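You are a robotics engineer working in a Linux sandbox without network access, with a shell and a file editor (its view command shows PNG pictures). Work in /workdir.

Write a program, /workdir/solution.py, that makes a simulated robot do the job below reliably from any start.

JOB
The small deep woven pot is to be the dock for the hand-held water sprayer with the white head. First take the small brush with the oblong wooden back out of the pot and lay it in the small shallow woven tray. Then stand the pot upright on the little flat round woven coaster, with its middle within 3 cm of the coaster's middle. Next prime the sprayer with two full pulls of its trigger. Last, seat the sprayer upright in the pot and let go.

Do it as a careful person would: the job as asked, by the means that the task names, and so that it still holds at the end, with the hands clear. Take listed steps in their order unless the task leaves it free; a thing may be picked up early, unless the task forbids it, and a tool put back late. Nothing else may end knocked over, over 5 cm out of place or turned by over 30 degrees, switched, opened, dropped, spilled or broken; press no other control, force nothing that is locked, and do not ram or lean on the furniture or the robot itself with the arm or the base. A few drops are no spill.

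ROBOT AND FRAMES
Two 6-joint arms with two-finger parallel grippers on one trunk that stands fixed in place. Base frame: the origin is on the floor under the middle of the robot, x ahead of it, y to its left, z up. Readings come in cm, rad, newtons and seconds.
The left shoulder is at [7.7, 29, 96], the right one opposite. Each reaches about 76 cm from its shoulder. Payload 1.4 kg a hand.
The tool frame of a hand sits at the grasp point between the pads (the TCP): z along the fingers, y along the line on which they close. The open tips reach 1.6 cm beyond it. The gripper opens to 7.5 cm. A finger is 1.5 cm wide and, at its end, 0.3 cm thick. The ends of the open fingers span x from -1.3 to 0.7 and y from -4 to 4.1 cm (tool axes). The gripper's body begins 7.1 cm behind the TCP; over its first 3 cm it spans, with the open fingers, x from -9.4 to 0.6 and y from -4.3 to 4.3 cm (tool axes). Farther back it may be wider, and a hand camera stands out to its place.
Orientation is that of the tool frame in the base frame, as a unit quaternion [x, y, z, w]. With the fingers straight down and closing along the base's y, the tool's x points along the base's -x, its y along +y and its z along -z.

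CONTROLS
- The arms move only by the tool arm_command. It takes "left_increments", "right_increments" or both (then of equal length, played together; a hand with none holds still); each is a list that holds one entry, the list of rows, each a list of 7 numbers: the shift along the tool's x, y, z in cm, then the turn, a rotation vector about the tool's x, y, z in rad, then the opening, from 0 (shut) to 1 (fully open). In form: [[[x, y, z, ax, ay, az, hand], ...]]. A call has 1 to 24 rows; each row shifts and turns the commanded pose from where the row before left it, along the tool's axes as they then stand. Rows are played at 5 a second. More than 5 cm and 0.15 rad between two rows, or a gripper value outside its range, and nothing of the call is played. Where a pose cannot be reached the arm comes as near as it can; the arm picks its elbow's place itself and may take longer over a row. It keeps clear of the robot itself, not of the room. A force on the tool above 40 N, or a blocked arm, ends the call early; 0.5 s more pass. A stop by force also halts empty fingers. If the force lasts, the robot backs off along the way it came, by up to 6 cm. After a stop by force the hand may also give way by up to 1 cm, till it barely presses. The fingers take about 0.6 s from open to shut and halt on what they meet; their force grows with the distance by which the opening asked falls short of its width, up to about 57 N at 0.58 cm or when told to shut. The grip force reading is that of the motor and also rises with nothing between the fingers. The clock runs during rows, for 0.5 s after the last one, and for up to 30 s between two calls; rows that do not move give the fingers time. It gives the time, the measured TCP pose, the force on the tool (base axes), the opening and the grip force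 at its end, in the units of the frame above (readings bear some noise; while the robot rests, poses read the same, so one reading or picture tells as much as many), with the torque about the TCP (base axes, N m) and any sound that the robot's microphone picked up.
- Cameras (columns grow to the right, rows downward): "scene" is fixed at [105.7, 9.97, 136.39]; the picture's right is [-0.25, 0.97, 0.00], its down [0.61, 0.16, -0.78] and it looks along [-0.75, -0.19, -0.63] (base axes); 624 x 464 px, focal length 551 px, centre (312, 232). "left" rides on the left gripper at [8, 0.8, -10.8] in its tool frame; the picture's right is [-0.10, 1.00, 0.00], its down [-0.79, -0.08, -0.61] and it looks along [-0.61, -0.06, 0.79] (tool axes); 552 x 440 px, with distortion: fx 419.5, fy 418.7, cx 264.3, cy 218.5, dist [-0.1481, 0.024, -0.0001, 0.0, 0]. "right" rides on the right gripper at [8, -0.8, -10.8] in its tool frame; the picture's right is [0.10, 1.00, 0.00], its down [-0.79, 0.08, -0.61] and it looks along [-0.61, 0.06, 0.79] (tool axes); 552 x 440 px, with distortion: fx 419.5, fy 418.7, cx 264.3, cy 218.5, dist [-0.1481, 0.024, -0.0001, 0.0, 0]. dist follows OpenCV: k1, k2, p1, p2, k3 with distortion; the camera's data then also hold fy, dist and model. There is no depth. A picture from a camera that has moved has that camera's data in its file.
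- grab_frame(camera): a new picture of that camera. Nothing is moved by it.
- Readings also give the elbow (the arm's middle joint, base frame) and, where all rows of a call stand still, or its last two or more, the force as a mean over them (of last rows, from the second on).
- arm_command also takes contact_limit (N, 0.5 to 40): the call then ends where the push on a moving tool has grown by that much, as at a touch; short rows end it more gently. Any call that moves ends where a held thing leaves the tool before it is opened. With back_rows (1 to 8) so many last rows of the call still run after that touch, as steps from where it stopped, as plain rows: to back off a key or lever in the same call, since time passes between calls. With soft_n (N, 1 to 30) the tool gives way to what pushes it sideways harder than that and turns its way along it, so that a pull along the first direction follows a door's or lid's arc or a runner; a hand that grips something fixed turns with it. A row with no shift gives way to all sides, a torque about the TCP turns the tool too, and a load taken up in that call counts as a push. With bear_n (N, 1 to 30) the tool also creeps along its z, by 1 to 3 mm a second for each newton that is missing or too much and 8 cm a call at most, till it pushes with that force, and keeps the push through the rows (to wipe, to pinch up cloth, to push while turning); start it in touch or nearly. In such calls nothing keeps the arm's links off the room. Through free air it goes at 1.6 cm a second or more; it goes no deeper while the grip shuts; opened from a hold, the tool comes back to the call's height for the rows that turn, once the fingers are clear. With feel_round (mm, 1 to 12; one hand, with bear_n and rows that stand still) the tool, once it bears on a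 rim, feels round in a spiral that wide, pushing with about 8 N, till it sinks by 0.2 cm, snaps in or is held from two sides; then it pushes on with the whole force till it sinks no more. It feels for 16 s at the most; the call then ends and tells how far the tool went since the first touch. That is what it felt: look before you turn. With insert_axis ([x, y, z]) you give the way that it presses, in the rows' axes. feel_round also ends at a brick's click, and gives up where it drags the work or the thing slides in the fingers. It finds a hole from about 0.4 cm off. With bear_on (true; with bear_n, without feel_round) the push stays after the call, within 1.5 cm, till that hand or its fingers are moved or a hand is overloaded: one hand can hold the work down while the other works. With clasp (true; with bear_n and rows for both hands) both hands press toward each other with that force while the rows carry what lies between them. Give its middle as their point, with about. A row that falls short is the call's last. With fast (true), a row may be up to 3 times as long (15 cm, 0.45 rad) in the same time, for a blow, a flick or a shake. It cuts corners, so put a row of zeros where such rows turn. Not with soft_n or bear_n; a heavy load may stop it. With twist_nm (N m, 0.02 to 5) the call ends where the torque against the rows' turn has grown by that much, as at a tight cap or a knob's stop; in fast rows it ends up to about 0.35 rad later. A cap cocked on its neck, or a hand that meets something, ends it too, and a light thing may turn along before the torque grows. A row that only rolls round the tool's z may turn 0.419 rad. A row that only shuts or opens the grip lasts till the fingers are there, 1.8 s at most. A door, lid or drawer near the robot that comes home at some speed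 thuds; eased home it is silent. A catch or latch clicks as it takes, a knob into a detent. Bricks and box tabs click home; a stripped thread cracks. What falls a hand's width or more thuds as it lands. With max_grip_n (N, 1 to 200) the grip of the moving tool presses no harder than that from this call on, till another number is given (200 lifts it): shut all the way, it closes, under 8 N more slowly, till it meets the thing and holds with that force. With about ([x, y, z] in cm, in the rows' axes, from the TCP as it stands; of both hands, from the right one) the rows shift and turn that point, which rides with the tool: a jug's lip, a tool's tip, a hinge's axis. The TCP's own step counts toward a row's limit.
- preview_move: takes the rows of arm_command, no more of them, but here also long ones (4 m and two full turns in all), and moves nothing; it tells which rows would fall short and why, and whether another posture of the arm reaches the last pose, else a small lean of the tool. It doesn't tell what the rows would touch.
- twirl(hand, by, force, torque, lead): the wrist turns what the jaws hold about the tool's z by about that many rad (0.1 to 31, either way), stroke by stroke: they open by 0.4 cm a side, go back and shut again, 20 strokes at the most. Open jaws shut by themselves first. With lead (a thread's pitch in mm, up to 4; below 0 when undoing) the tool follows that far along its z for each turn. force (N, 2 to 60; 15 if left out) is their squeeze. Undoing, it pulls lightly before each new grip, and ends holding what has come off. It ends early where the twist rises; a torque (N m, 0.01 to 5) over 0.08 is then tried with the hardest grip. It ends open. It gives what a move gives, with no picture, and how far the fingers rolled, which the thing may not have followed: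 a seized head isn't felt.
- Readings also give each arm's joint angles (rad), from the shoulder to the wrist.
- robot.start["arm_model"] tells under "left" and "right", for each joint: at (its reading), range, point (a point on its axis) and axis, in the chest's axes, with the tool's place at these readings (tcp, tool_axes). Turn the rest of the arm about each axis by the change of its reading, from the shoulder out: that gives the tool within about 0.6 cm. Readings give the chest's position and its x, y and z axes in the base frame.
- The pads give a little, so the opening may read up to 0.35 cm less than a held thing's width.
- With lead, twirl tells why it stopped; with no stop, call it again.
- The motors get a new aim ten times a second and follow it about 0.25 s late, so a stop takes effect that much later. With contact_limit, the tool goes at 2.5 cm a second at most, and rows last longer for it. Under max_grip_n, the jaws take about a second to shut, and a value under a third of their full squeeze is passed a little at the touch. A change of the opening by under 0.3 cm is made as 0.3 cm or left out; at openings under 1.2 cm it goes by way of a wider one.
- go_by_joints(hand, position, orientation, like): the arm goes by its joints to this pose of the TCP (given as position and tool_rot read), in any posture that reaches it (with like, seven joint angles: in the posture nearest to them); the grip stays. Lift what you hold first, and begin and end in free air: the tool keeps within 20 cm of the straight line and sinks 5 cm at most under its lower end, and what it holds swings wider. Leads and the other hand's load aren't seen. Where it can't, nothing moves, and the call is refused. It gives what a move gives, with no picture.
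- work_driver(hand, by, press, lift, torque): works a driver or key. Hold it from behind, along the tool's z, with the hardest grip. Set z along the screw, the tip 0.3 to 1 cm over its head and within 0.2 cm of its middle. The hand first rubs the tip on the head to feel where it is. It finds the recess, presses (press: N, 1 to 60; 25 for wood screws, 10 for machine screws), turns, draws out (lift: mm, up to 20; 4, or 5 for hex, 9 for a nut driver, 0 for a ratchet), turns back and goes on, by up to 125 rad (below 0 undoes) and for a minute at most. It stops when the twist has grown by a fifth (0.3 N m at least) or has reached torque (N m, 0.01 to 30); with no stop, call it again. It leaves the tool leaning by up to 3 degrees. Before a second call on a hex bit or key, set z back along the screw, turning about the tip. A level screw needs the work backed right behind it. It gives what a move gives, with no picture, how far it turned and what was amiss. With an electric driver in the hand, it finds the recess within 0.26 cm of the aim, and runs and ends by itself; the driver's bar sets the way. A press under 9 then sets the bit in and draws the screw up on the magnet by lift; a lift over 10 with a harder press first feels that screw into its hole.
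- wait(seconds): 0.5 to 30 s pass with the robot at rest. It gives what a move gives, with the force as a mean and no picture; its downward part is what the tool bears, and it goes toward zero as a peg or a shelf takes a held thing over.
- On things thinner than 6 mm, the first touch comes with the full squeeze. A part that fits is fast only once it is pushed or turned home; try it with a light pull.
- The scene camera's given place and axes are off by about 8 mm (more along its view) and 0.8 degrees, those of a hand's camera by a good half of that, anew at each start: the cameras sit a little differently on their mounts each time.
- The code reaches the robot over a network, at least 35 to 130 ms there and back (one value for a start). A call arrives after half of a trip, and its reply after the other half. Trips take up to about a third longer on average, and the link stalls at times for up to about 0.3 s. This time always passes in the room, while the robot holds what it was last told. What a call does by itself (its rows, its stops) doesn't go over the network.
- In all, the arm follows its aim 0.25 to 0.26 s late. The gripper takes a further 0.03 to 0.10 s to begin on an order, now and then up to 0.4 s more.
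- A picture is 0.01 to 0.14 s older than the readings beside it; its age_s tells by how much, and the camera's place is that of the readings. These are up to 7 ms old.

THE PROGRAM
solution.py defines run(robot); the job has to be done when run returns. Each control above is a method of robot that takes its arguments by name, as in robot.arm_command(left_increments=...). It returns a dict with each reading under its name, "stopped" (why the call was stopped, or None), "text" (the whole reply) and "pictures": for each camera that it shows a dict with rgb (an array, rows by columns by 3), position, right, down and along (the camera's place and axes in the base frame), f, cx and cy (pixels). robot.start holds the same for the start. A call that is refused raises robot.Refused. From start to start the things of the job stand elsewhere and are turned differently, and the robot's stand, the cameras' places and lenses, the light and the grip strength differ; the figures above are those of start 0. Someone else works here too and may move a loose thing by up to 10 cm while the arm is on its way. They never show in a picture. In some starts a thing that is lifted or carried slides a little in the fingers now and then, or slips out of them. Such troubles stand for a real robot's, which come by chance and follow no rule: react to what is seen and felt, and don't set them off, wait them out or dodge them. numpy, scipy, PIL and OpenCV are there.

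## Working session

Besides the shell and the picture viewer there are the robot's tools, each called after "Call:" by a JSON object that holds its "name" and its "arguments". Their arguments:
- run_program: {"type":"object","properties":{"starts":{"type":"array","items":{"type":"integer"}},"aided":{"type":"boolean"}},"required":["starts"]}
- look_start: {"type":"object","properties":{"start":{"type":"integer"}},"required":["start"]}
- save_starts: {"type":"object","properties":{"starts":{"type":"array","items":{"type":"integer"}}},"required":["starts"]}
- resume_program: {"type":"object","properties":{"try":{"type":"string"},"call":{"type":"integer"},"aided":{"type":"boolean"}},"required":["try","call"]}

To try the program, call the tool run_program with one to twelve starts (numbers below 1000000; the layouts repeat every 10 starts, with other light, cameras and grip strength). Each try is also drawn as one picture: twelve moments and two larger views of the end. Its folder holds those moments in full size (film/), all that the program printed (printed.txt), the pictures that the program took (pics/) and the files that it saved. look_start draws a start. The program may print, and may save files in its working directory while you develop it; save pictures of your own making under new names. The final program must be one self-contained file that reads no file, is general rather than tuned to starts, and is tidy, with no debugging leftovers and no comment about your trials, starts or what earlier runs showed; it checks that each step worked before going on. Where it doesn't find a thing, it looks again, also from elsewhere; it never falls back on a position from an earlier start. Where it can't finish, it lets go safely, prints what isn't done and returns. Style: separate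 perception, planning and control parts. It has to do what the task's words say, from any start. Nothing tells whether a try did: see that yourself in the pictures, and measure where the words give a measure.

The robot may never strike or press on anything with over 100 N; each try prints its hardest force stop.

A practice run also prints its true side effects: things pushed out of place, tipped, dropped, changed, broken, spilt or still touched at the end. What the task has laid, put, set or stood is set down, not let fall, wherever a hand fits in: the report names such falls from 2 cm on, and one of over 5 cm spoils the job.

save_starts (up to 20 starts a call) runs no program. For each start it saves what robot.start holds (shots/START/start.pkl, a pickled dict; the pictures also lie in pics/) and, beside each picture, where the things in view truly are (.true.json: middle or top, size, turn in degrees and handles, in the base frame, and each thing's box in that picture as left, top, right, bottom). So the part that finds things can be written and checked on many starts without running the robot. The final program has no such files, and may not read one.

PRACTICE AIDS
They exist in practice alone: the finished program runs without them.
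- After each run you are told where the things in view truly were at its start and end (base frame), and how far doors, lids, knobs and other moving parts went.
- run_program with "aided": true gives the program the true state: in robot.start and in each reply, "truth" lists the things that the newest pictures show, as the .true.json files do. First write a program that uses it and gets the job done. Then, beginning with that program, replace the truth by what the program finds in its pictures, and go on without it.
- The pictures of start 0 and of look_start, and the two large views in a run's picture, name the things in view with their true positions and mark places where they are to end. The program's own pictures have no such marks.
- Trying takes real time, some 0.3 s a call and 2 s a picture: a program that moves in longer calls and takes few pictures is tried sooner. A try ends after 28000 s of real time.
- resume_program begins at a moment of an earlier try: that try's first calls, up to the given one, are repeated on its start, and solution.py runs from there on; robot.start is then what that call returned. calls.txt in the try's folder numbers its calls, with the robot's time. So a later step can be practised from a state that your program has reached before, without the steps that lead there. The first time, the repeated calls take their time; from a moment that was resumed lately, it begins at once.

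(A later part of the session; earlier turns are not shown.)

```bash
cd /workdir/dev; cat src/d_world.py 2>&1
```

```text
class World:
    """Where the things and the hands truly are: one Kalman filter over all pictures.

    Beside the things' poses it keeps the errors of the scene camera, of each hand camera's mount,
    of each arm's joint readings, and a rest of each hand's error that drifts as the arm moves.
    """

    SPREAD = {"scene": [0.9, 0.9, 1.4] + 3 * [0.8 * DEG], "mount": 3 * [0.45] + 3 * [0.45 * DEG],
              "joints": DEG * np.array([1.5, 2.5, 3.5, 5.0, 2.5, 3.5]), "drift": 3 * [0.35] + 3 * [0.7 * DEG],
              "upright": [1, 1, 0.03, 0.004, 0.004, 0.15], "tumbled": [1, 1, 0.3, 0.08, 0.08, 0.15],
              "held": [0.4, 0.15, 0.4, 0.03, 0.07, 0.04]}

    def __init__(self, start):
        keys = [("scene", None), *itertools.product(("mount", "joints", "drift"), HANDS), *SHAPES]
        self.slot = {key: np.arange(6 * i, 6 * i + 6) for i, key in enumerate(keys)}
        self.numbers = np.zeros(6 * len(keys))
        self.covariance = np.diag(np.concatenate([self.SPREAD.get(key[0], np.zeros(6)) for key in keys]) ** 2)
        self.arms = {h: Kinematics(start["arm_model"][h], np.array(start["chest position"])) for h in HANDS}
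        self.anchor, self.held, self.read, self.opening, self.posture, self.mount = {}, {}, {}, {}, {}, {}
        self.parts, self.lost, self.fallen = dict(SHAPES), set(SHAPES), set()
        self.take_readings(start)
        for hand in HANDS:
            self.mount[hand] = inv(self.read[hand]) @ Picture(hand, start["pictures"][hand]).given_pose
            # The joints' errors turn the hand, but before the shoulder they hardly shift the fingertips.
            posture = self.arms[hand].posture(pose(self.arms[hand].base + (28, 0, -8), aimed(0, 0.25)))[0]
            slope = self.slope(lambda numbers: self.hand_error(hand, posture, numbers))
            self.update(slope, Match(np.diag([5.0, 5, 5, 0, 0, 0]), np.zeros(6), 0, 0), np.zeros((6, 6)))

    # ---- the filter ----

    def slope(self, pose_of):
        """How a pose that is a function of the numbers changes with each of them."""
        return six_of(inv(pose_of(self.numbers)) @ pose_of(self.numbers + 1e-5 * np.eye(len(self.numbers)))).T / 1e-5

    def update(self, slope, match, bias):
        """Takes in a measurement with this covariance of its bias, unless it is too far off."""
        spread = np.eye(6) + match.matrix @ (slope @ self.covariance @ slope.T + bias)
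        if match.vector @ np.linalg.solve(spread @ match.matrix + 1e-6 * np.eye(6), match.vector) > 25:
            return False
        gain = self.covariance @ slope.T @ inv(spread)
        self.numbers = self.numbers + gain @ match.vector
        covariance = self.covariance - gain @ match.matrix @ slope @ self.covariance
        self.covariance = (covariance + covariance.T) / 2
        return True

    def loosen(self, key, spread, keep=1.0):
        """Keeps this share of what is known about one slot, and adds this much doubt."""
        slot = self.slot[key]
        self.numbers[slot] *= keep
        self.covariance[slot] *= keep
        self.covariance[:, slot] *= keep
        self.covariance[slot, slot] += np.square(spread) * (1, 1, 1, 1, 1, key not in ROUND or key in self.held.values())

    def own(self, key, numbers):
        return (self.numbers if numbers is None else numbers)[..., self.slot[key]]

    def snapshot(self):
        return self.numbers.copy(), self.covariance.copy(), dict(self.anchor), dict(self.parts)

    def restore(self, snapshot):
        self.numbers, self.covariance, self.anchor, self.parts = snapshot

    # ---- the robot ----

    def take_readings(self, reply):
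        for hand in HANDS:
            self.read[hand] = pose(reply[hand + "_position"], Rotation.from_quat(reply[hand + "_tool_rot"]).as_matrix())
            self.opening[hand] = reply[hand + "_opening"]
            posture = self.arms[hand].posture(self.read[hand])[0]
            change = np.linalg.norm(posture - self.posture.get(hand, posture))
            keep = np.exp(-change / 1.5 - min(change, 0.03))
            self.posture[hand] = posture
            self.loosen(("drift", hand), np.sqrt(1 - keep ** 2) * np.array(self.SPREAD["drift"]), keep)

    def hand_error(self, hand, posture, numbers=None):
        """Takes the tool frame as it is read in this posture to the true one."""
        arm = self.arms[hand]
        return (inv(arm.tool(posture)) @ arm.tool(posture + self.own(("joints", hand), numbers))
                @ nudge(self.own(("drift", hand), numbers)))

    def tool(self, hand, numbers=None):
        return self.read[hand] @ self.hand_error(hand, self.posture[hand], numbers)

    def as_read(self, hand, tools):
        """What the readings are with the hand truly at these poses."""
        posture = self.arms[hand].posture(tools)[0] - self.own(("joints", hand), None)
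        return tools @ inv(self.hand_error(hand, posture))

    def balls(self, hand, posture, opening):
        return self.arms[hand].balls(posture + self.own(("joints", hand), None), opening)

    def lens(self, hand, numbers=None):
        """The hand camera in the tool frame."""
        return self.mount[hand] @ nudge(self.own(("mount", hand), numbers))

    def eye(self, picture, numbers=None):
        if picture.camera == "scene":
            return picture.given_pose @ nudge(self.own(("scene", None), numbers))
        return self.tool(picture.camera, numbers) @ self.lens(picture.camera, numbers)

    # ---- the things ----

    def standing(self):
        """The things that have been found and are in no hand."""
        return [name for name in SHAPES if name in self.anchor and name not in self.held.values()]

    def place(self, name, numbers=None):
        step = nudge(self.own(name, numbers))
        for hand, load in self.held.items():
            if load == name:
                return self.tool(hand, numbers) @ step @ self.anchor[name]
        return self.anchor[name] @ step

    def base_of(self, name):
        """The thing that this one stands in or on, if any."""
        bases = [base for base in RESTS_ON.get(name, ()) if base in self.standing()]
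        return next((base for base in bases if gap(self.place(name), self.place(base)) < 6), None)

    def grounded(self, name, places):
        """These poses of a thing, raised or lowered until it rests on the table or on a base."""
        floor = TABLE_Z
        for base in set(RESTS_ON.get(name, ())) & set(self.standing()):
            floor = np.where(gap(places, self.place(base)) < 6, self.place(base)[2, 3] + FLOOR, floor)
        lowest = (places[..., 2, :3] @ POINTS[name].T).min(-1) + places[..., 2, 3]
        return shifted(places, (floor - lowest)[..., None] * UP)

    def expect(self, name, place, spread=1.0):
        """A thing rests about here, give or take so many cm."""
        upright = lean_of(place) < 10 * DEG
        if upright:
            place = pose(place[:3, 3], turn("z", yaw_of(place)))
        self.anchor[name] = self.grounded(name, place)
        doubt = np.array(self.SPREAD["upright" if upright else "tumbled"])
        self.loosen(name, doubt * (spread, spread, 1, 1, 1, 1), keep=0.0)

    def take(self, hand, name, tool_in_thing):
        self.held[hand], self.anchor[name] = name, inv(tool_in_thing)
        self.loosen(name, self.SPREAD["held"], keep=0.0)
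        self.fallen.discard(name)

    def slide(self, hand):
        """The load has slid down between the fingers, at most to the ground."""
        name = self.held[hand]
        place = self.place(name)
        drop = np.clip((place - self.grounded(name, place))[2, 3], 0, 3.5)
        self.anchor[name] = inv(self.tool(hand)) @ shifted(place, -drop * UP)
        self.loosen(name, 3 * np.array(self.SPREAD["held"]), keep=0.0)

    def lose(self, name):
        """It is no longer known where a thing is, or whether it is upright."""
        self.lost.add(name)
        self.fallen.add(name)

    def release(self, hand):
        name = self.held[hand]
        place = self.place(name)
        del self.held[hand]
        self.expect(name, pose(place[:3, 3], turn("z", yaw_of(place))))


class Eyes:
    """Takes pictures and brings the world up to date with them."""

    ORDER = ("sprayer", "tray", "pot", "coaster", "brush")
    AREA = ((24, 86), (-46, 46))

    def __init__(self, robot, world):
        self.robot, self.world = robot, world
        self.finger_views = dict.fromkeys(HANDS, 0)

    def look(self, *cameras):
        return self.study([Picture(c, self.robot.grab_frame(camera=c)["pictures"][c]) for c in cameras])

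    def study(self, pictures):
        """Tells for each thing which cameras saw it.

        Lost things are sought anew. So are, with the scene camera's help, things that are missing
        from their place, and bases whose place is hidden: they may have been moved meanwhile.
        """
        world, seen, missed = self.world, {name: set() for name in SHAPES}, set()
        names = [name for name in SHAPES if name not in world.lost]
        for name in world.held.values():
            world.loosen(name, 0.5 * np.array(world.SPREAD["held"]))
        for picture in pictures:
            camera = picture.camera
            if camera in HANDS and camera not in world.held and self.finger_views[camera] < 3:
                self.finger_views[camera] += self.see_fingers(picture)
            matches = {name: self.track(picture, name) for name in names}
            if camera in HANDS and not any(matches.values()) and any(seen[n] and matches[n] is False for n in names):
                world.loosen(("drift", camera), 3 * np.array(world.SPREAD["drift"]))
                matches.update({name: self.track(picture, name) for name in names if seen[name]})
            for name, match in matches.items():
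                if match:
                    seen[name].add(camera)
                elif (match is False or name in ROUND) and name in world.standing() and pictures[0].camera == "scene":
                    missed.add(name)
        for name in self.ORDER:
            if name in world.lost or (name in missed and not seen[name]):
                seen[name] = self.relocate(pictures, name)
        return seen

    # ---- what a picture can show ----

    def hidden(self, picture, name):
        """Pixels in which the robot or another thing may hide this thing."""
        world, eye = self.world, self.world.eye(picture)
        to_camera, mask = inv(eye), np.zeros(picture.rgb.shape[:2], np.uint8)
        own = apply(world.place(name), SHAPES[name][0].points) if name in world.anchor else np.array([[999, 0, TABLE_Z]])
        distance = np.linalg.norm(own - eye[:3, 3], axis=1).max()
        for hand in HANDS:
            if hand == picture.camera:
                mask |= self.own_fingers(picture)
                continue
            centres, radii = world.balls(hand, world.posture[hand], world.opening[hand])
            for centre, radius in zip(apply(to_camera, centres), radii):
                if 6 < centre[2] < distance + 3 and np.abs(centre[:2]).max() < centre[2]:
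                    pixel = tuple(int(v) for v in picture.project(centre))
                    cv2.circle(mask, pixel, int((radius + 0.5) * picture.scale(centre)), 1, -1)
        for other in world.anchor.keys() - {name}:
            points, place = apply(world.place(other), POINTS[other]), to_camera @ world.place(other)
            alike = SHAPES[other][0].cue == SHAPES[name][0].cue
            before = (points[:, 2].max() > own[:, 2].min()
                      and gap(eye, world.place(other)) < np.linalg.norm((own - eye[:3, 3])[:, :2], axis=1).max() + 3)
            if (alike or before) and not (other == "coaster" and name in world.anchor and world.base_of(name) == other):
                cover = picture.cover([apply(place, part.points) for part in SHAPES[other]])
                if (name, other) == ("brush", "pot"):
                    cover &= 1 - picture.cover([apply(place, lathe((POT_RADIUS - 0.5, POT_HEIGHT)))])
                mask |= cv2.dilate(cover, disc(0.8 * picture.scale(place[:3, 3])))
        return mask

    def own_fingers(self, picture):
        solids = [finger(side, self.world.opening[picture.camera], whole=True) for side in (-1, 1)]
        solids.append(box((-9.4, 0.8), (-7, 7), (-7.0, -7.6)))
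        return cv2.dilate(picture.cover([apply(inv(self.world.lens(picture.camera)), s) for s in solids]), disc(9))

    def sighting(self, picture, name, parts):
        world = self.world
        near = world.place(name) if name in world.anchor else pose((*np.mean(self.AREA, 1), TABLE_Z))
        return Sighting(picture, parts, self.hidden(picture, name), inv(world.eye(picture)) @ near)

    # ---- following what is known ----

    def measure(self, sighting, place_of, least_share, bias):
        """Fits a shape near its believed pose and, if it matches, takes that into the filter."""
        world = self.world
        slope = world.slope(lambda numbers: place_of(numbers) @ pose(sighting.middle))
        bias = np.diag(np.square(bias * np.array([1, 1, 0.7, 0.15, 0.15, 0.15])))
        match = sighting.fit(place_of(world.numbers), slope @ world.covariance @ slope.T + bias)
        return bool(match and match.count >= 14 and match.share >= least_share and world.update(slope, match, bias)) and match

    def see_fingers(self, picture):
        """Finds how a camera sits on its mount, from the ends of the open fingers."""
        def place_of(numbers):
            return inv(self.world.lens(picture.camera, numbers))

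        parts = [Part("dark", finger(side, self.world.opening[picture.camera])) for side in (-1, 1)]
        parts.append(Part(None, box((-3, 1), (-6, 6), (-0.45, -0.7))))
        return bool(self.measure(Sighting(picture, parts, 0, place_of(None)), place_of, 0.75, 0.02))

    def track(self, picture, name):
        """A match if the picture shows a thing where it is believed, False if not; None if it can't tell."""
        def place_of(numbers):
            return inv(self.world.eye(picture, numbers)) @ self.world.place(name, numbers)

        place, sighting = place_of(None), self.sighting(picture, name, self.world.parts[name])
        _, shown = sighting.score(place)
        if shown < 0.2:
            return None
        self.world.loosen(name, 0.05 * np.array(self.world.SPREAD["upright"]))
        return self.measure(sighting, place_of, 0.6, 0.05 + 2 / sighting.scale(place)) or (False if shown > 0.4 else None)

    # ---- finding what is not ----

    def misfit(self, name, places):
        """By how many cm a brush in these poses would be in a wall, or lean on nothing."""
        if name != "brush":
            return 0
        core = apply(places, box(np.linspace(-3.1, 3.1, 7), (0,), (1.7,)))
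        room = np.min([clearance(core, other, self.world.place(other)).min(-1)
                       for other in self.world.standing() if other != name], axis=0) - 1.7
        return (np.where(lean_of(places) > 10 * DEG, np.abs(room), -room) - 0.35).clip(0, 3)

    def search(self, views, name, attitude):
        """The score and the pose with which a thing in this attitude matches some pictures best."""
        def best(places, count, test, checked=False):
            score = sum(test(sighting, to_camera @ places) for sighting, to_camera in views)
            score = score - checked * 0.3 * self.misfit(name, places)
            order = np.argsort(-score, kind="stable")[:count]
            return places[order], score[order[0]]

        def contrast(sighting, places, parts=None):
            return next(sighting.score(places, parts))

        world, upright, step = self.world, lean_of(attitude) < DEG, 1.0 if name in ROUND else 0.6
        anywhere = name in world.lost and name != "brush" and upright
        radius = 4 if name == "brush" and name not in world.fallen else 14
        spans = self.AREA if anywhere else [(c - radius, c + radius) for c in world.place(name)[:2, 3]]
        spots = np.stack(np.meshgrid(*(np.arange(a, b, step) for a, b in spans), 0), -1).reshape(-1, 3)
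        resting = pose(-(attitude @ views[0][0].middle) * (1, 1, 0), attitude)
        places, _ = best(world.grounded(name, pose(spots) @ resting), 200 if name == "brush" else 3000, Sighting.fill)
        if name == "sprayer":
            places, _ = best(places, 80, lambda *view: contrast(*view, parts=1))
        if name not in ROUND:
            spins = pose(rotation=turn("z", np.arange(0, 360, 10) * DEG))
            places = (places[:, None] @ inv(resting) @ spins @ resting).reshape(-1, 4, 4)
        doubt = step * np.array([0.6, 0.6, 0, 0, 0.15 * (not upright), 0.1 * (name not in ROUND)])
        for share in (1, 0.5):
            places, _ = best(places, 10, contrast, checked=True)
            places = views[0][0].stepped(places[:, None], share * doubt * SCATTER[::12])
            places = world.grounded(name, places.reshape(-1, 4, 4))
        places, score = best(places, 1, contrast, checked=True)
        return score * (1 if upright else 0.93), places[0]

    def relocate(self, pictures, name):
        """Seeks a thing anew. One picture has to show it clearly, and most must agree."""
        world = self.world
        if name == "brush" and name not in world.anchor:
            if "pot" in world.lost:
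                return set()
            world.expect(name, world.place("pot"))
        before = world.snapshot()
        contents = {other: (world.place(other) - world.place(name))[:3, 3]
                    for other in world.standing() if world.base_of(other) == name}
        found = []
        for parts, lean in (name in world.fallen and FALLS.get(name)) or [(world.parts[name], 0)]:
            views = [(self.sighting(picture, name, parts), inv(world.eye(picture))) for picture in pictures]
            found.append((*self.search(views, name, turn("y", lean)), parts))
        _, place, world.parts[name] = max(found, key=lambda option: option[0])
        world.expect(name, place, 3.0)
        matches = {picture.camera: self.track(picture, name) for picture in pictures}
        seen = {camera for camera, match in matches.items() if match}
        clear = any(matches[c].share > 0.72 and matches[c].count > 20 + 6 * len(views[0][0].parts) for c in seen)
        if not clear or sum(match is False for match in matches.values()) > len(seen):
            world.restore(before)
            return set()
        world.lost.discard(name)
        for other, offset in contents.items():
            world.expect(other, pose(world.place(name)[:3, 3] + offset, world.place(other)[:3, :3]))
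        return seen
```

```bash
cd /workdir/dev; cat src/e_kin.py src/f_plan.py 2>&1
```

```text
# ======================================================================================
# Planning
# ======================================================================================

class Kinematics:
    """Closed-form model of one arm, measured off the robot's own arm model.

    A posture holds the arm's bearing, its shoulder, elbow and wrist angles, and the hand's
    swing and roll.
    """

    # Balls (x, y, z, radius) in the tool frame that enclose a finger, and the hand behind it.
    FINGER = ((0, 0.1, 1.2, 0.45), (-0.1, 0.3, -0.7, 0.6), (-1.5, 0.3, -0.7, 0.6), (-0.2, 0.6, -2.8, 0.8),
              (-1.7, 0.6, -2.8, 0.8), (-3.2, 0.6, -2.8, 0.8), (-0.7, 1.0, -5.2, 1.4), (-4.5, 1.0, -5.2, 1.4))
    HAND = np.array([(x, y, -8.8, 2.6) for x in (-1.0, -4.4, -7.6) for y in (-4.4, 0, 4.4)]
                    + [(-4.4, 0, z, 3.6) for z in (-12.5, -16, -19.5)]
                    + [(1.5, 0, -12.3, 1.5), (5.0, 0, -12.1, 1.5), (8.7, 0.7, -11.8, 1.4), (8.7, -0.7, -11.8, 1.4)])

    def __init__(self, model, chest):
        joints = [i for i, axis in enumerate(model["axis"]) if np.any(axis)]
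        at, ranges, point, axis = (np.array(model[key])[joints] for key in ("at", "range", "point", "axis"))
        ahead = np.cross(axis[1], UP)
        wrist = point[5] + axis[5] * ((point[4] - point[5]) @ axis[5])
        chain = np.array([complex(p[2], (p - point[0]) @ ahead) for p in (*point[1:4], wrist)])
        self.base = np.array([*point[0][:2], 0]) + chest
        self.shoulder, self.links = chain[0], np.abs(np.diff(chain))
        self.wrist = np.array(model["tool_axes"]) @ (wrist - model["tcp"])
        self.straight = at[2] - np.diff(np.angle(np.diff(chain)))[0]
        half = np.diff(ranges)[:, 0] / 2
        self.limits = np.array([(-1.6, 1.6), ranges[1], (self.straight, ranges[2, 1]), ranges[3],
                                (-half[4], half[4]), (-half[5], half[5])])

    def bearing(self, place):
        return np.arctan2(place[..., 1, 3] - self.base[1], place[..., 0, 3] - self.base[0])

    def joints(self, posture):
        """Shoulder, elbow and the two wrist points."""
        slopes = np.cumsum(posture[..., 1:4], -1) - (0, self.straight, 0)
        chain = np.cumsum(self.links * np.exp(1j * slopes), -1)
        chain = self.shoulder + np.concatenate([0 * chain[..., :1], chain], -1)
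        bearing = posture[..., :1]
        return self.base + np.stack([chain.imag * np.cos(bearing), chain.imag * np.sin(bearing), chain.real], -1)

    def tool(self, posture):
        rotation = (turn("z", posture[..., 0]) @ turn("y", posture[..., 1:4].sum(-1))
                    @ turn("x", posture[..., 4]) @ turn("z", posture[..., 5]))
        return pose(self.joints(posture)[..., 3, :] - rotation @ self.wrist, rotation)

    def posture(self, tool):
        """The posture for a tool pose, and its slack: about how many cm are left to any limit."""
        wrist = apply(tool, self.wrist[None])[..., 0, :] - self.base
        bearing = np.arctan2(wrist[..., 1], wrist[..., 0])
        m = turn("z", -bearing) @ tool[..., :3, :3]
        slope = wrapped(np.arctan2(m[..., 0, 2], m[..., 2, 2]) - 2) + 2
        upper, fore, last = self.links
        span = (wrist[..., 2] + 1j * np.hypot(wrist[..., 0], wrist[..., 1])
                - self.shoulder - last * np.exp(1j * slope))
        bend = np.arccos(np.clip((np.abs(span) ** 2 - upper ** 2 - fore ** 2) / (2 * upper * fore), -1, 1))
        lean = np.angle(span) - np.angle(upper + fore * np.exp(1j * bend))
        posture = np.stack([bearing, lean, bend + self.straight, slope - lean - bend - self.straight,
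                            -np.arcsin(np.clip(m[..., 1, 2], -1, 1)), np.arctan2(m[..., 1, 0], m[..., 1, 1])], -1)
        room = 15 * np.minimum(posture - self.limits[:, 0], self.limits[:, 1] - posture)
        return posture, np.minimum(room.min(-1), upper + fore - np.abs(span))

    def balls(self, posture, opening):
        """Centres and radii of balls that enclose fingers, hand and arm, in this order."""
        fingers = [(x, side * (opening / 2 + y), z, radius) for side in (-1, 1) for x, y, z, radius in self.FINGER]
        hand = np.vstack([fingers, self.HAND])
        joints = self.joints(posture)
        shares = np.array([0, 0.25, 0.5, 0.75])[:, None, None]
        arm = joints[..., None, :3, :] * (1 - shares) + joints[..., None, 1:, :] * shares
        arm = arm.reshape(posture.shape[:-1] + (12, 3))
        return (np.concatenate([apply(self.tool(posture), hand[:, :3]), arm], -2),
                np.concatenate([hand[:, 3], np.full(12, 4.2)]))


def aimed(azimuth, tilt):
    """Orientation of a tool with a level closing axis; the tilt counts from straight down."""
    return turn("z", azimuth) @ turn("y", -tilt) @ np.diag([-1.0, 1.0, -1.0])


# How a thing is taken, in the thing's frame: the tool as it comes, and once the thing has settled
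# between the pads; the way out; the opening to come with; the openings that tell of a good hold;
# how awkward the grip is; the force that the fingers are limited to.
Grip = namedtuple("Grip", "tool held way opening widths cost force", defaults=[200])


def way_out(tool, upward):
    way = upward * UP - tool[:3, 2]
    return way / np.linalg.norm(way)


def brush_grips():
    """Across the wooden back, with the wedge of the fingers about upright."""
    for azimuth, tilt, lean in itertools.product((0, 180), range(0, 61, 10), range(-24, 25, 8)):
        held = pose(2.1 * UP, aimed(azimuth * DEG, tilt * DEG))
        tool = pose(2.1 * UP, turn("x", lean * DEG) @ held[:3, :3])
        yield Grip(tool, held, way_out(tool, 1.2), 6.0, (2.6, 4.4), (lean / 10) ** 2 + ((tilt - 26) / 15) ** 2)


def pot_grips():
    """A pinch of the wall, with one finger inside."""
    for azimuth, side, tilt in itertools.product(range(0, 360, 15), (-1, 1), (25, 35, 45, 53, 60)):
        tool = pose(rotation=turn("z", azimuth * DEG)) @ pose((0.4, side * 5.8, 4.9), aimed(0, tilt * DEG))
        yield Grip(tool, tool, way_out(tool, 0.5), 4.4, (0.12, 1.8), ((tilt - 35) / 15) ** 2)


def sprayer_grips():
    """Low on the collar, clear of the trigger; the tail of the head is above the fingers or between them."""
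    for azimuth, tilt in itertools.product(range(-80, 81, 10), (50, 62, 75, 82, 90)):
        if tilt >= 82 or abs(azimuth) <= 10:
            way = -np.array([np.cos(azimuth * DEG), np.sin(azimuth * DEG), 0])
            tool = pose(14.85 * UP + 0.35 * way, aimed(azimuth * DEG, tilt * DEG))
            opening = 6.5 if abs(azimuth) <= 40 else 4.9
            yield Grip(tool, tool, way, opening, (2.9, 4.1), (azimuth / 25) ** 2 + ((tilt - 88) / 12) ** 2, 25)


def trigger_grips():
    """From the side: one finger behind the collar, the other before the trigger."""
    for side, tilt in itertools.product((-1, 1), (78, 84, 90)):
        tool = pose((1.4, -0.4 * side, 14.95), aimed(side * np.pi / 2, tilt * DEG))
        yield Grip(tool, tool, np.array([0, -side, 0]), FULL_OPENING, (3.8, 6.5), ((tilt - 88) / 8) ** 2, 22)


GRIPS = {"brush": list(brush_grips()), "pot": list(pot_grips()), "sprayer": list(sprayer_grips()),
         "trigger": list(trigger_grips())}
STAND_OFF = 9.0
Choice = namedtuple("Choice", "cost hand grip")


class Planner:
    """Chooses hands, grips and ways by reach and by the room left to everything else."""

    HALF_WIDTH = 54                             # of the space that the arms keep to
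    MIDDLE = np.array([50.0, 0.0, TABLE_Z])     # of the space that both hands reach
    TRUNK = (17.5, 87.3)                        # front and top of the plate on which the arms stand

    def __init__(self, world):
        self.world = world
        self.failed = []        # (hand, tool pose) of the grips that did not work out

    # ---- room and reach ----

    def room(self, hand, postures, opening, taken=None, other_posture=None):
        """Least distance from the arm to anything.

        The fingers may meet a thing that is to be taken, and come close to what that rests on.
        """
        world, other = self.world, other_hand(hand)
        centres, radii = world.balls(hand, postures, opening)
        is_finger = np.arange(len(radii)) < 2 * len(Kinematics.FINGER)
        room = np.minimum(centres[..., 2] - TABLE_Z + 2.5 * is_finger, self.HALF_WIDTH - np.abs(centres[..., 1]))
        room = np.minimum(room, (centres[..., ::2] - self.TRUNK).max(-1))
        # Things that are not part of the job may stand to either side of those that are.
        sides = [world.place(name)[1, 3] for name in world.standing()] + [-26, 26]
        inside = np.minimum(centres[..., 1] - min(sides), max(sides) - centres[..., 1]) + 14
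        room = np.minimum(room, np.maximum(inside, centres[..., 2] - TABLE_Z - 11))
        for name in world.standing():
            distance = clearance(centres, name, world.place(name)) - radii
            if name == taken:
                distance = distance + 99 * is_finger
            elif name in RESTS_ON.get(taken, ()):
                distance = np.where(is_finger, 2 * distance + 1.5, distance)
            room = np.minimum(room, distance + radii)
        posture = world.posture[other] if other_posture is None else other_posture
        for centre, radius in list(zip(*world.balls(other, posture, FULL_OPENING)))[::2]:
            room = np.minimum(room, np.linalg.norm(centres - centre, axis=-1) - radius - 3)
        return (room - radii).min(-1)

    def posture(self, hand, tools):
        return self.world.arms[hand].posture(self.world.as_read(hand, tools))

    def cost(self, hand, tools, opening, taken):
        """How bad each set of tool poses (the last axis) is, with the other hand at rest."""
        postures, slack = self.posture(hand, tools)
        cost, reached = np.full(slack.shape[:-1], np.inf), slack.min(-1) > 0
        if reached.any():
            rest = self.posture(other_hand(hand), self.rest(other_hand(hand), self.MIDDLE))[0]
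            room = self.room(hand, postures[reached], opening, taken, rest).min(-1)
            cost[reached] = (1.5 * (2.5 - slack[reached].min(-1)).clip(0) ** 2 + (3.5 - room).clip(0) ** 2
                             + 0.4 * (postures[reached][..., 4:] ** 2).sum(-1).mean(-1) + np.where(room > 0, 0, np.inf))
        return cost

    # ---- grips and goals ----

    def rest(self, hand, watched):
        """A pose out of the other hand's way, with this point in its camera's view."""
        base = self.world.arms[hand].base
        position = np.array([base[0] + 24, 1.15 * base[1], TABLE_Z + 25])
        ahead = (watched - position)[:2]
        tilt = np.arctan2(np.linalg.norm(ahead) + 12, position[2] + 6 - watched[2]) - 26 * DEG
        azimuth = np.arctan2(ahead[1], ahead[0])
        return pose(position, aimed(np.clip(azimuth, -60 * DEG, 60 * DEG), np.clip(tilt, 10 * DEG, 45 * DEG)))

    def reach_cost(self, hand, name, place, grips, lift):
        """The cost of coming to each grip on a thing at each of these places, and of lifting it."""
        tools = place[..., None, :, :] @ np.array([grip.tool for grip in grips])
        ways = (place[..., None, :3, :3] @ np.array([grip.way for grip in grips])[..., None])[..., 0]
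        keys = [shifted(tools, distance * ways) for distance in (0, 2, 4.5, STAND_OFF)] + [shifted(tools, lift * UP)]
        return self.cost(hand, np.stack(keys, -3), grips[0].opening, name)

    def choices(self, name, grips, lift=0.0):
        """All ways to grip a thing where it is, best first; grips like those that failed come later."""
        place, result = self.world.place(name), []
        tools = place @ np.array([grip.tool for grip in grips])
        for hand in HANDS:
            costs = self.reach_cost(hand, name, place, grips, lift) + [grip.cost for grip in grips]
            costs += sum(4 * np.exp(-(way_length(tool, tools, 12) / 6) ** 2) for h, tool in self.failed if h == hand)
            result += [Choice(cost, hand, grip) for cost, grip in zip(costs, grips) if np.isfinite(cost)]
        return sorted(result, key=lambda choice: choice.cost)

    def goals(self, name, base):
        """Poses in which a thing may be put down on a base, and their costs."""
        middle = self.world.place(base)[:3, 3] + FLOOR * UP
        offsets = np.vstack([(0, 0, 0), lathe(*[(r, 0) for r in {"pot": (0.8, 1.6)}.get(name, (0.6,))], sides=8)])
        turns = np.arange(-150, 151, 10) * DEG
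        places = pose((middle + offsets)[:, None], turn("z", yaw_of(self.world.place(name)) + turns))
        return places.reshape(-1, 4, 4), (2.5 * (offsets ** 2).sum(1)[:, None] + 0.6 * turns ** 2).ravel()

    def parking(self, name):
        """Poses in which a thing stands free on the table, handy for what comes next, and their costs."""
        world = self.world
        spots = self.MIDDLE + box(np.arange(-12, 13, 4), np.arange(-20, 21, 4), (0,))
        room = np.min([clearance(spots, other, world.place(other), solid=True) for other in world.standing()], axis=0)
        places = pose(spots[room > 10][:, None], turn("z", np.arange(0, 360, 30) * DEG)).reshape(-1, 4, 4)
        costs = 0.15 * gap(places, pose(self.MIDDLE))
        if name == "sprayer":
            costs += np.min([self.reach_cost(h, name, places, GRIPS["trigger"], 0).min(-1) for h in HANDS], axis=0).clip(0, 20)
        return places, costs

    def best_goal(self, hand, name, grip, goals):
        places, costs = goals
        costs = costs + self.reach_cost(hand, name, places, [grip._replace(tool=grip.held)], self.lift(name))[:, 0]
        return costs.min(initial=np.inf), places[np.argmin(costs)] if len(costs) else None

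    def lift(self, name):
        return POT_HEIGHT + 2 if "pot" in RESTS_ON[name] else 3.0

    def transfer(self, name, goals):
        """The hand and grip with which a thing is best taken to one of these goals, if there are any."""
        best = None
        for choice in self.choices(name, GRIPS[name], self.lift(name)):
            if best is None or choice.cost < best.cost:
                cost = choice.cost + self.best_goal(choice.hand, name, choice.grip, goals)[0]
                if cost < (best.cost if best else np.inf):
                    best = choice._replace(cost=cost)
        return best

    # ---- ways ----

    def transit(self, hand, tool):
        """Tool poses that take an empty hand to a pose by its joints, clear of everything."""
        world, arm = self.world, self.world.arms[hand]

        def detours(end):
            back = -np.array([np.cos(arm.bearing(end)), np.sin(arm.bearing(end)), 0])
            shifts = np.array([up * UP + inward * back for up, inward in ((8, 0), (16, 5), (5, 10), (14, 18))])
            postures = self.posture(hand, shifted(end, shifts))[0].clip(*(arm.limits + (0.1, -0.1)).T)
            return [[]] + [[posture] for posture in postures]

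        start, goal, best = world.posture[hand], self.posture(hand, tool)[0], (np.inf,)
        middles = ([], [self.posture(hand, self.rest(hand, self.MIDDLE))[0]])
        for middle, leave, arrive in itertools.product(middles, detours(world.tool(hand)), detours(tool)):
            knots = np.array([start, *leave, *middle, *arrive, goal])
            way = np.r_[0, np.cumsum(np.linalg.norm(np.diff(knots, axis=0) * (45, 45, 30, 20, 15, 10), axis=1))]
            if way[-1] / 100 < best[0]:
                samples = np.linspace(0, way[-1], int(way[-1] / 2.5) + 2)
                postures = np.stack([np.interp(samples, way, column) for column in knots.T], -1)
                room = self.room(hand, postures, FULL_OPENING)
                wanted = np.minimum(room[0] + 0.15 * samples, room[-1] + 0.15 * samples[::-1]).clip(None, 5)
                lack = (wanted - room).max()
                best = min(best, (way[-1] / 100 + lack, lack, postures), key=lambda option: option[0])
        if best[1] > 3.5:
            raise Setback("there is no free way for the arm")
        return list(arm.tool(best[2][1:]) @ world.hand_error(hand, best[2][1:]))

    def heights(self, name, places):
        """How far each pose of a load on its way has to be raised to clear the table and all things."""
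        lifts = np.arange(-8, 26, 0.5)
        points = apply(places, POINTS[name][::3] if len(POINTS[name]) > 60 else POINTS[name])
        points = points + lifts[:, None, None, None] * UP
        free = points[..., 2].min(-1) > TABLE_Z + FLOOR + 2
        for other in self.world.standing():
            room = clearance(points, other, self.world.place(other), solid=True).min(-1)
            ends = room[lifts == 0][0, [0, -1]]
            free &= room > min([2.2, *ends[ends > 0.7] - 0.2])
        return lifts[len(lifts) - np.argmin(np.vstack([free[::-1], 0 * free[:1]]), axis=0).clip(1)]

    def carry(self, hand, goal):
        """Tool poses that take the load straight up, and then over and down to just above a goal."""
        world, name = self.world, self.world.held[hand]
        start, end = world.tool(hand), goal @ inv(world.place(name)) @ world.tool(hand)
        shares = np.linspace(0, 1, int(way_length(start, end, 8) / 1.5) + 6)[:, None]
        across = np.cross(UP, (end - start)[:3, 3])
        rotations = start[:3, :3] @ rotation_of(shares * vector_of(start[:3, :3].T @ end[:3, :3]))
        best = (np.inf, None)
        for bow in (0, -0.2, 0.2, -0.45, 0.45, -0.8, 0.8):
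            if 2 * abs(bow) + 0.3 * (max(start[2, 3], end[2, 3]) - TABLE_Z) > best[0]:
                break
            spots = start[:3, 3] + shares * (end - start)[:3, 3] + bow * 2 * shares * (1 - shares) * across
            needed = spots[:, 2] + self.heights(name, pose(spots, rotations) @ inv(end) @ goal)
            for extra, steep in itertools.product((0, 4, 10), (True, False)):
                heights = needed + extra * (4 * shares * (1 - shares))[:, 0] ** 0.5
                heights = np.maximum.accumulate(heights[::-1])[::-1] if steep else heights
                spots[:, 2] = (heights - 1.5 * np.linalg.norm(spots[:, None, :2] - spots[:, :2], axis=-1)).max(1)
                postures, slack = self.posture(hand, pose(spots, rotations))
                room = self.room(hand, postures, world.opening[hand]).min()
                cost = (0.3 * (spots[:, 2].max() - TABLE_Z) + 2 * abs(bow) + (not steep)
                        + max(0, 3 - room) ** 2 + max(0, 1 - slack.min()) ** 2)
                if room > 0 and slack.min() > -1.5 and cost < best[0]:
                    best = (cost, list(pose(spots, rotations)))
        if best[1] is None:
            raise Setback(f"there is no free way for the {name}")
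        return best[1]
```

```bash
cd /workdir/dev; cat src/g_control.py 2>&1
```

```text
# ======================================================================================
# Control
# ======================================================================================

class Hands:
    """Moves the arms. Goals are true poses; the hands' errors are taken off here.

    The joints are soft, so every call starts from the measured posture, and the command has to be
    ahead of that: by the play that friction leaves each joint, and by the sag under a load.
    """

    ROW_TURN = 0.12
    PLAY = DEG * np.array([0.2, 0.62, 0.45, 0.42, 0.32, 0.3])       # the shoulder's at a reach of 50 cm
    STIFFNESS = np.array([8000, 8000, 8000, 1000, 1000, 1000])      # N cm per rad

    def __init__(self, robot, world):
        self.robot, self.world = robot, world
        self.asked = dict.fromkeys(HANDS, 1.0)
        self.sag, self.play = dict.fromkeys(HANDS, np.zeros(6)), dict.fromkeys(HANDS, np.zeros(6))
        self.widths = {}        # for a hand with a load: the openings that tell of a good hold
        self.heard = ""

    def command(self, hand):
        """The pose that the hand is told to hold."""
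        return self.world.arms[hand].tool(self.world.posture[hand] + self.sag[hand] + self.play[hand])

    def send(self, hand, commands, play, **options):
        """Plays one row for each of these commanded poses; tells whether the arm went all the way."""
        world = self.world
        rows = [[*six_of(inv(last) @ command).tolist(), self.asked[hand]]
                for last, command in itertools.pairwise([self.command(hand), *commands])]
        reply = self.robot.arm_command(**{hand + "_increments": [rows]}, **options)
        world.take_readings(reply)
        self.heard, short = str(reply.get("heard", "")), "out of reach" in reply["text"]
        self.play[hand] = np.zeros(6) if reply["stopped"] else play
        if hand not in world.held or reply["stopped"]:
            self.sag[hand] = np.zeros(6)
        elif not short:
            self.sag[hand] = world.arms[hand].posture(commands[-1])[0] - world.posture[hand] - play
        if hand in self.widths and not (self.holds(hand) and reply[hand + "_finger_force"] > 10):
            del self.widths[hand]
            raise Setback(f"the {world.held[hand]} has slipped")
        if reply["stopped"] and not (hand in self.widths and "blocked" in reply["stopped"]):
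            raise Setback(f"the {hand} arm was {reply['stopped']}")
        return not (short or reply["stopped"])

    def holds(self, hand):
        return self.widths[hand][0] < self.world.opening[hand] < self.widths[hand][1]

    def divided(self, start, ends, step):
        """Poses along straight lines through the ends, at most a row apart."""
        poses = []
        for end in ends:
            count = int(way_length(start, end, step / self.ROW_TURN) / step) + 1
            spin = vector_of(start[:3, :3].T @ end[:3, :3])
            poses += [pose((start + share * (end - start))[:3, 3], start[:3, :3] @ rotation_of(share * spin))
                      for share in np.arange(1, count + 1) / count]
            start = end
        return poses

    def advance(self, hand, reads, step, weight=0.0):
        """One call through these poses as they are to be read, taking up the play and a new weight."""
        arm, last, play, commands = self.world.arms[hand], self.world.posture[hand], self.play[hand], []
        levers = (arm.tool(last + 1e-4 * np.eye(6)) - arm.tool(last))[:, 2, 3] / 1e-4
        sag = self.sag[hand] + weight * levers / self.STIFFNESS
        for read in reads:
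            posture = arm.posture(read)[0]
            most = self.PLAY * (1, gap(read, pose(arm.base)) / 50, 1, 1, 1, 1)
            play, last = np.clip(play + 4 * (posture - last), -most, most), posture
            commands.append(arm.tool(posture + sag + play))
        return self.send(hand, self.divided(self.command(hand), commands, step)[:24], play)

    def follow(self, hand, tools, step, per_call=18):
        """Goes through these poses by at most this many cm a row; tells whether the arm went all the way."""
        way = self.divided(self.world.read[hand], self.world.as_read(hand, np.array(tools)), step)
        return all(self.advance(hand, way[i:i + per_call], 1.1 * step) for i in range(0, len(way), per_call))

    def miss(self, hand, tool, height_counts=1.0):
        now = self.world.tool(hand)
        return way_length(now, shifted(tool, (1 - height_counts) * (now - tool)[2, 3] * UP), 12)

    def settle(self, hand, tool, within, step=1.5, tries=3, height_counts=0.6):
        """Goes to a pose, and makes up for what the soft joints leave undone."""
        for _ in range(tries):
            if self.miss(hand, tool, height_counts) > within:
                self.follow(hand, [tool], step)

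    def set_opening(self, hand, opening, rows=2, force=200):
        """Opens or shuts the fingers, and gives the opening that they come to."""
        self.asked[hand] = float(opening / FULL_OPENING)
        self.send(hand, rows * [self.command(hand)], self.play[hand], max_grip_n=force)
        return self.world.opening[hand]

    def take_weight(self, hand, weight):
        """Lifts a load clear of the ground, so that the hand stays level while the weight comes on it."""
        start = self.world.read[hand]
        self.advance(hand, [shifted(start, height * UP) for height in (0.7, 1.6, 2.5)], 1.3, weight)

    def touch_down(self, hand, depth):
        """Lowers the load until it stands, and lets the ground take its weight over."""
        lowest = self.world.tool(hand)[2, 3] - depth
        for _ in range(int(depth / 0.4) + 1):
            before = self.world.tool(hand)
            self.follow(hand, [shifted(before, -0.7 * UP)], 0.4)
            if not lowest < self.world.tool(hand)[2, 3] < before[2, 3] - 0.2:
                break
        self.send(hand, self.divided(self.command(hand), [self.world.read[hand]], 0.8)[:24], np.zeros(6))


class Skills:
    """Looking, taking and putting down, each with its own checks."""

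    SWEEP = ((55, 0), (42, -22), (42, 22), (68, -22), (68, 22))

    def __init__(self, robot):
        self.robot, self.world = robot, World(robot.start)
        self.eyes, self.planner = Eyes(robot, self.world), Planner(self.world)
        self.hands = Hands(robot, self.world)
        self.exits = {}         # for a hand that is among the things: its way out
        self.grip = None        # of the thing that is held
        self.origin = None      # where that was taken from
        self.loose = set()      # things that were taken and have not been put down as planned

    # ---- looking ----

    def go(self, hand, tool):
        for _ in range(3):
            if self.hands.follow(hand, self.planner.transit(hand, tool), 4.0):
                return
            self.hands.follow(hand, [shifted(self.world.tool(hand), 3 * UP)], 1.5)
        raise Setback(f"the {hand} arm falls short")

    def watch(self, hand, point):
        tool = self.planner.rest(hand, point)
        if self.hands.miss(hand, tool) > 3:
            self.go(hand, tool)

    def find(self, *names):
        """Makes sure that these things have just been seen, if need be from other places."""
        world, idle = self.world, [hand for hand in HANDS if hand not in self.exits]
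        seen = self.eyes.look("scene", *(HANDS if world.lost & set(names) else ()))
        missing = [name for name in names if not seen[name]]
        near = [world.place(name)[:3, 3] for name in missing if name in world.anchor]
        for count, spot in enumerate(near + [np.array([x, y, TABLE_Z]) for x, y in self.SWEEP]):
            if not missing:
                return
            for name in missing * (count == len(near)):
                world.lose(name)
            for hand in idle:
                self.watch(hand, spot)
            seen = self.eyes.look("scene", *HANDS)
            missing = [name for name in missing if not seen[name]]
        if missing:
            raise Setback("can't find the " + " or the ".join(missing))

    # ---- taking ----

    def reach(self, hand, name, grip, within):
        """Brings the open fingers round a thing; the hand's own camera has to see it on the way."""
        world, hands, planned = self.world, self.hands, self.world.place(name)

        def aim(distance):
            return world.place(name) @ shifted(grip.tool, distance * grip.way)

        self.watch(other_hand(hand), planned[:3, 3])
        self.go(hand, aim(STAND_OFF))
        hands.set_opening(hand, grip.opening)
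        self.exits[hand] = [aim(STAND_OFF)]
        views = 0
        for distance in (STAND_OFF, 5.5, 3.2):
            hands.settle(hand, aim(distance), 0.5, tries=2)
            seen = distance < STAND_OFF and hand in self.eyes.look(hand)[name]
            seen = seen or hand in self.eyes.look("scene", hand)[name]
            views += seen
            if way_length(planned, world.place(name), 12) > 4:
                raise Setback(f"the {name} is not where it was")
            if not seen and (views < 2 if distance < 5 else distance < STAND_OFF and not views):
                raise Setback(f"the {hand} camera does not show the {name}")
        hands.settle(hand, aim(3.2), within)
        hands.settle(hand, aim(0), within, step=0.8)
        self.exits[hand] = [aim(STAND_OFF / 2), aim(STAND_OFF)]
        if hands.miss(hand, aim(0), 0.6) > within + 0.7:
            raise Setback(f"the fingers do not get round the {name}")

    def leave(self, hand):
        if hand in self.exits:
            self.hands.follow(hand, self.exits.pop(hand), 1.0, per_call=3)

    def pick(self, hand, name, grip):
        world = self.world
        self.planner.failed.append((hand, world.place(name) @ grip.tool))
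        self.reach(hand, name, grip, 0.4)
        hold = grip.held.copy()
        hold[2, 3] = (inv(world.place(name)) @ world.tool(hand))[2, 3]
        self.grip, self.origin = grip._replace(held=hold), world.place(name)
        if not grip.widths[0] < self.hands.set_opening(hand, 0, force=grip.force) < grip.widths[1]:
            self.hands.set_opening(hand, grip.opening, rows=4)
            world.expect(name, world.place(name))
            raise Setback(f"the fingers missed the {name}")
        self.planner.failed.pop()
        world.take(hand, name, hold)
        self.hands.widths[hand] = grip.widths
        self.loose.add(name)
        self.hands.take_weight(hand, WEIGHT[name])

    # ---- putting down ----

    def put(self, hand, goals_now):
        """Carries the load over the best of its goals, looks where that is now, and sets it down."""
        world, hands, name = self.world, self.hands, self.world.held[hand]
        for _ in range(4):
            goals = goals_now()
            cost, goal = self.planner.best_goal(hand, name, self.grip, goals)
            if np.isinf(cost):
                raise Setback(f"the {name} can't be put down there")
            way = self.planner.carry(hand, goal)
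            hands.follow(hand, way, 1.8, per_call=5)
            self.eyes.look("scene", hand, other_hand(hand))
            shift = (goals_now()[0][0] - goals[0][0])[:3, 3]
            if np.linalg.norm(shift) < 1.5 and gap(way[-1], world.tool(hand)) < 2.5:
                break
        else:
            raise Setback(f"the {name} does not get to its place")
        tool = shifted(goal, shift) @ inv(world.place(name)) @ world.tool(hand)
        hands.settle(hand, shifted(tool, (way[-1] - tool)[2, 3] * UP), 0.4, height_counts=0.2)
        if gap(tool, world.tool(hand)) > 1.5:
            raise Setback(f"the {name} does not get over its place")
        hands.follow(hand, [shifted(tool, 1.2 * UP)], 1.0)
        hands.follow(hand, [shifted(tool, 0.5 * UP)], 0.8)
        hands.touch_down(hand, 2.5)
        self.loose.discard(name)
        self.release(hand)

    def release(self, hand):
        way = self.world.place(self.world.held[hand])[:3, :3] @ self.grip.way
        self.world.release(hand)
        self.hands.widths.pop(hand, None)
        self.exits[hand] = [shifted(self.world.tool(hand), STAND_OFF * way)]
        self.hands.set_opening(hand, self.grip.opening, rows=4)
        self.leave(hand)

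    def still_holds(self, hand):
        """Tells whether the load is in the fingers; after a slip they may have caught it farther up."""
        world, hands = self.world, self.hands
        if hand in world.held and hand not in hands.widths:
            width = hands.set_opening(hand, 0, rows=4, force=self.grip.force)
            if width > 0.12:
                hands.widths[hand] = (width / 2, width + 1)
                world.slide(hand)
                self.grip = self.grip._replace(held=inv(world.place(world.held[hand])) @ world.tool(hand))
        return hand in hands.widths

    def set_aside(self, hand):
        """Frees a hand after a setback: what it still holds is put down, where it came from if possible."""
        world, name = self.world, self.world.held[hand]
        back = self.origin[None], np.zeros(1)
        for goals in (back, self.planner.parking(name)):
            if self.still_holds(hand) and gap(world.place(name), self.origin) > 2:
                with self.tolerance(f"Putting the {name} aside"):
                    self.eyes.look("scene", *HANDS)
                    self.put(hand, lambda: goals)
        if self.still_holds(hand):
            with self.tolerance(f"Setting the {name} down"):
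                self.hands.touch_down(hand, world.place(name)[2, 3] - TABLE_Z + 3)
        if hand in world.held:
            world.lose(name)
            self.release(hand)

    @contextlib.contextmanager
    def tolerance(self, doing):
        try:
            yield
        except (Setback, self.robot.Refused) as trouble:
            print(f"{doing}: {trouble}")

    def let_go(self):
        """Empties the hands and draws them back; each gets a second try."""
        for hand in 2 * HANDS:
            with self.tolerance("Letting go"):
                if hand in self.world.held:
                    self.set_aside(hand)
                self.leave(hand)

    def withdraw(self):
        for hand in HANDS:
            with self.tolerance("Withdrawing"):
                self.watch(hand, self.planner.MIDDLE)


# ======================================================================================
# The job
# ======================================================================================

# Whether a step is done, its words, the things that have to be seen for it, and how it is done.
Step = namedtuple("Step", "done text things action")


class Job(Skills):
    """Does whichever step is the first that the pictures do not show as done."""

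    ROUNDS = 18
    ON_TARGET = {"brush": 3.8, "pot": 2.4, "sprayer": 2.5}      # cm from the base's middle

    def __init__(self, robot):
        super().__init__(robot)
        self.pulls = 0

    def run(self):
        for cameras in (["scene"], HANDS):
            self.eyes.study([Picture(camera, self.robot.start["pictures"][camera]) for camera in cameras])
        for _ in range(self.ROUNDS):
            step = self.steps_left()[0]
            with self.tolerance(f"Trying to {step.text}"):
                if not step.action:
                    self.withdraw()
                self.find(*step.things)
                if step.text != self.steps_left()[0].text:
                    continue
                if not step.action:
                    print("The job is done.")
                    return
                step.action()
            self.let_go()
        self.withdraw()
        print("Not done: " + "; ".join(step.text for step in self.steps_left()))

    def rests(self, name, base):
        world = self.world
        return (not world.lost & {name, base} and name not in self.loose and lean_of(world.place(name)) < 10 * DEG
                and gap(world.place(name), world.place(base)) < self.ON_TARGET[name])

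    def steps_left(self):
        def placing(text, name, base):
            covered = base == "coaster" and not self.world.lost & {name, base} and self.world.base_of(name) == base
            return Step(self.rests(name, base), text, [name] + [base] * (not covered), lambda: self.bring(name, base))

        steps = [placing("lay the brush in the tray", "brush", "tray"),
                 placing("stand the pot on the coaster", "pot", "coaster"),
                 Step(self.pulls >= 2, "prime the sprayer", ["sprayer"], self.prime),
                 placing("seat the sprayer in the pot", "sprayer", "pot"),
                 Step(False, "check the result", ["tray", "brush", "pot", "sprayer"], None)]
        return [step for step in steps if not step.done]

    def move(self, name, goals_now):
        """Takes a thing to one of its goals; tells whether a hand can do that."""
        choice = self.planner.transfer(name, goals_now())
        if choice:
            self.pick(choice.hand, name, choice.grip)
            self.put(choice.hand, goals_now)
            self.eyes.look(choice.hand)
            self.find(name)
        return bool(choice)

    def park(self, name):
        goals = self.planner.parking(name)
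        if not self.move(name, lambda: goals):
            raise Setback(f"no hand can take the {name}")

    def bring(self, name, base):
        world = self.world
        if name == "pot" and "sprayer" in world.anchor and world.base_of("sprayer") == "pot":
            self.park("sprayer")
        elif not self.move(name, lambda: self.planner.goals(name, base)):
            self.park(name)

    def prime(self):
        world = self.world
        choices = self.planner.choices("sprayer", GRIPS["trigger"])
        if not choices:
            return self.park("sprayer")
        _, hand, grip = choices[0]
        self.planner.failed.append((hand, world.place("sprayer") @ grip.tool))
        self.reach(hand, "sprayer", grip, 0.25)
        while self.pulls < 2:
            width = self.hands.set_opening(hand, 0, rows=8, force=grip.force)
            pulled = "click" in self.hands.heard and grip.widths[0] < width < grip.widths[1]
            self.pulls += pulled
            self.hands.set_opening(hand, FULL_OPENING, rows=8)
            # A pull walks the sprayer toward its nozzle; the fingers follow, to leave it standing free.
            world.expect("sprayer", world.place("sprayer") @ pose((0.45, 0, 0)))
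            self.hands.follow(hand, [world.place("sprayer") @ grip.tool], 0.8)
            self.exits[hand] = [world.place("sprayer") @ shifted(grip.tool, STAND_OFF * grip.way)]
            if not pulled:
                raise Setback("the trigger was not pulled all the way")
        self.planner.failed.pop()


def run(robot):
    Job(robot).run()
```

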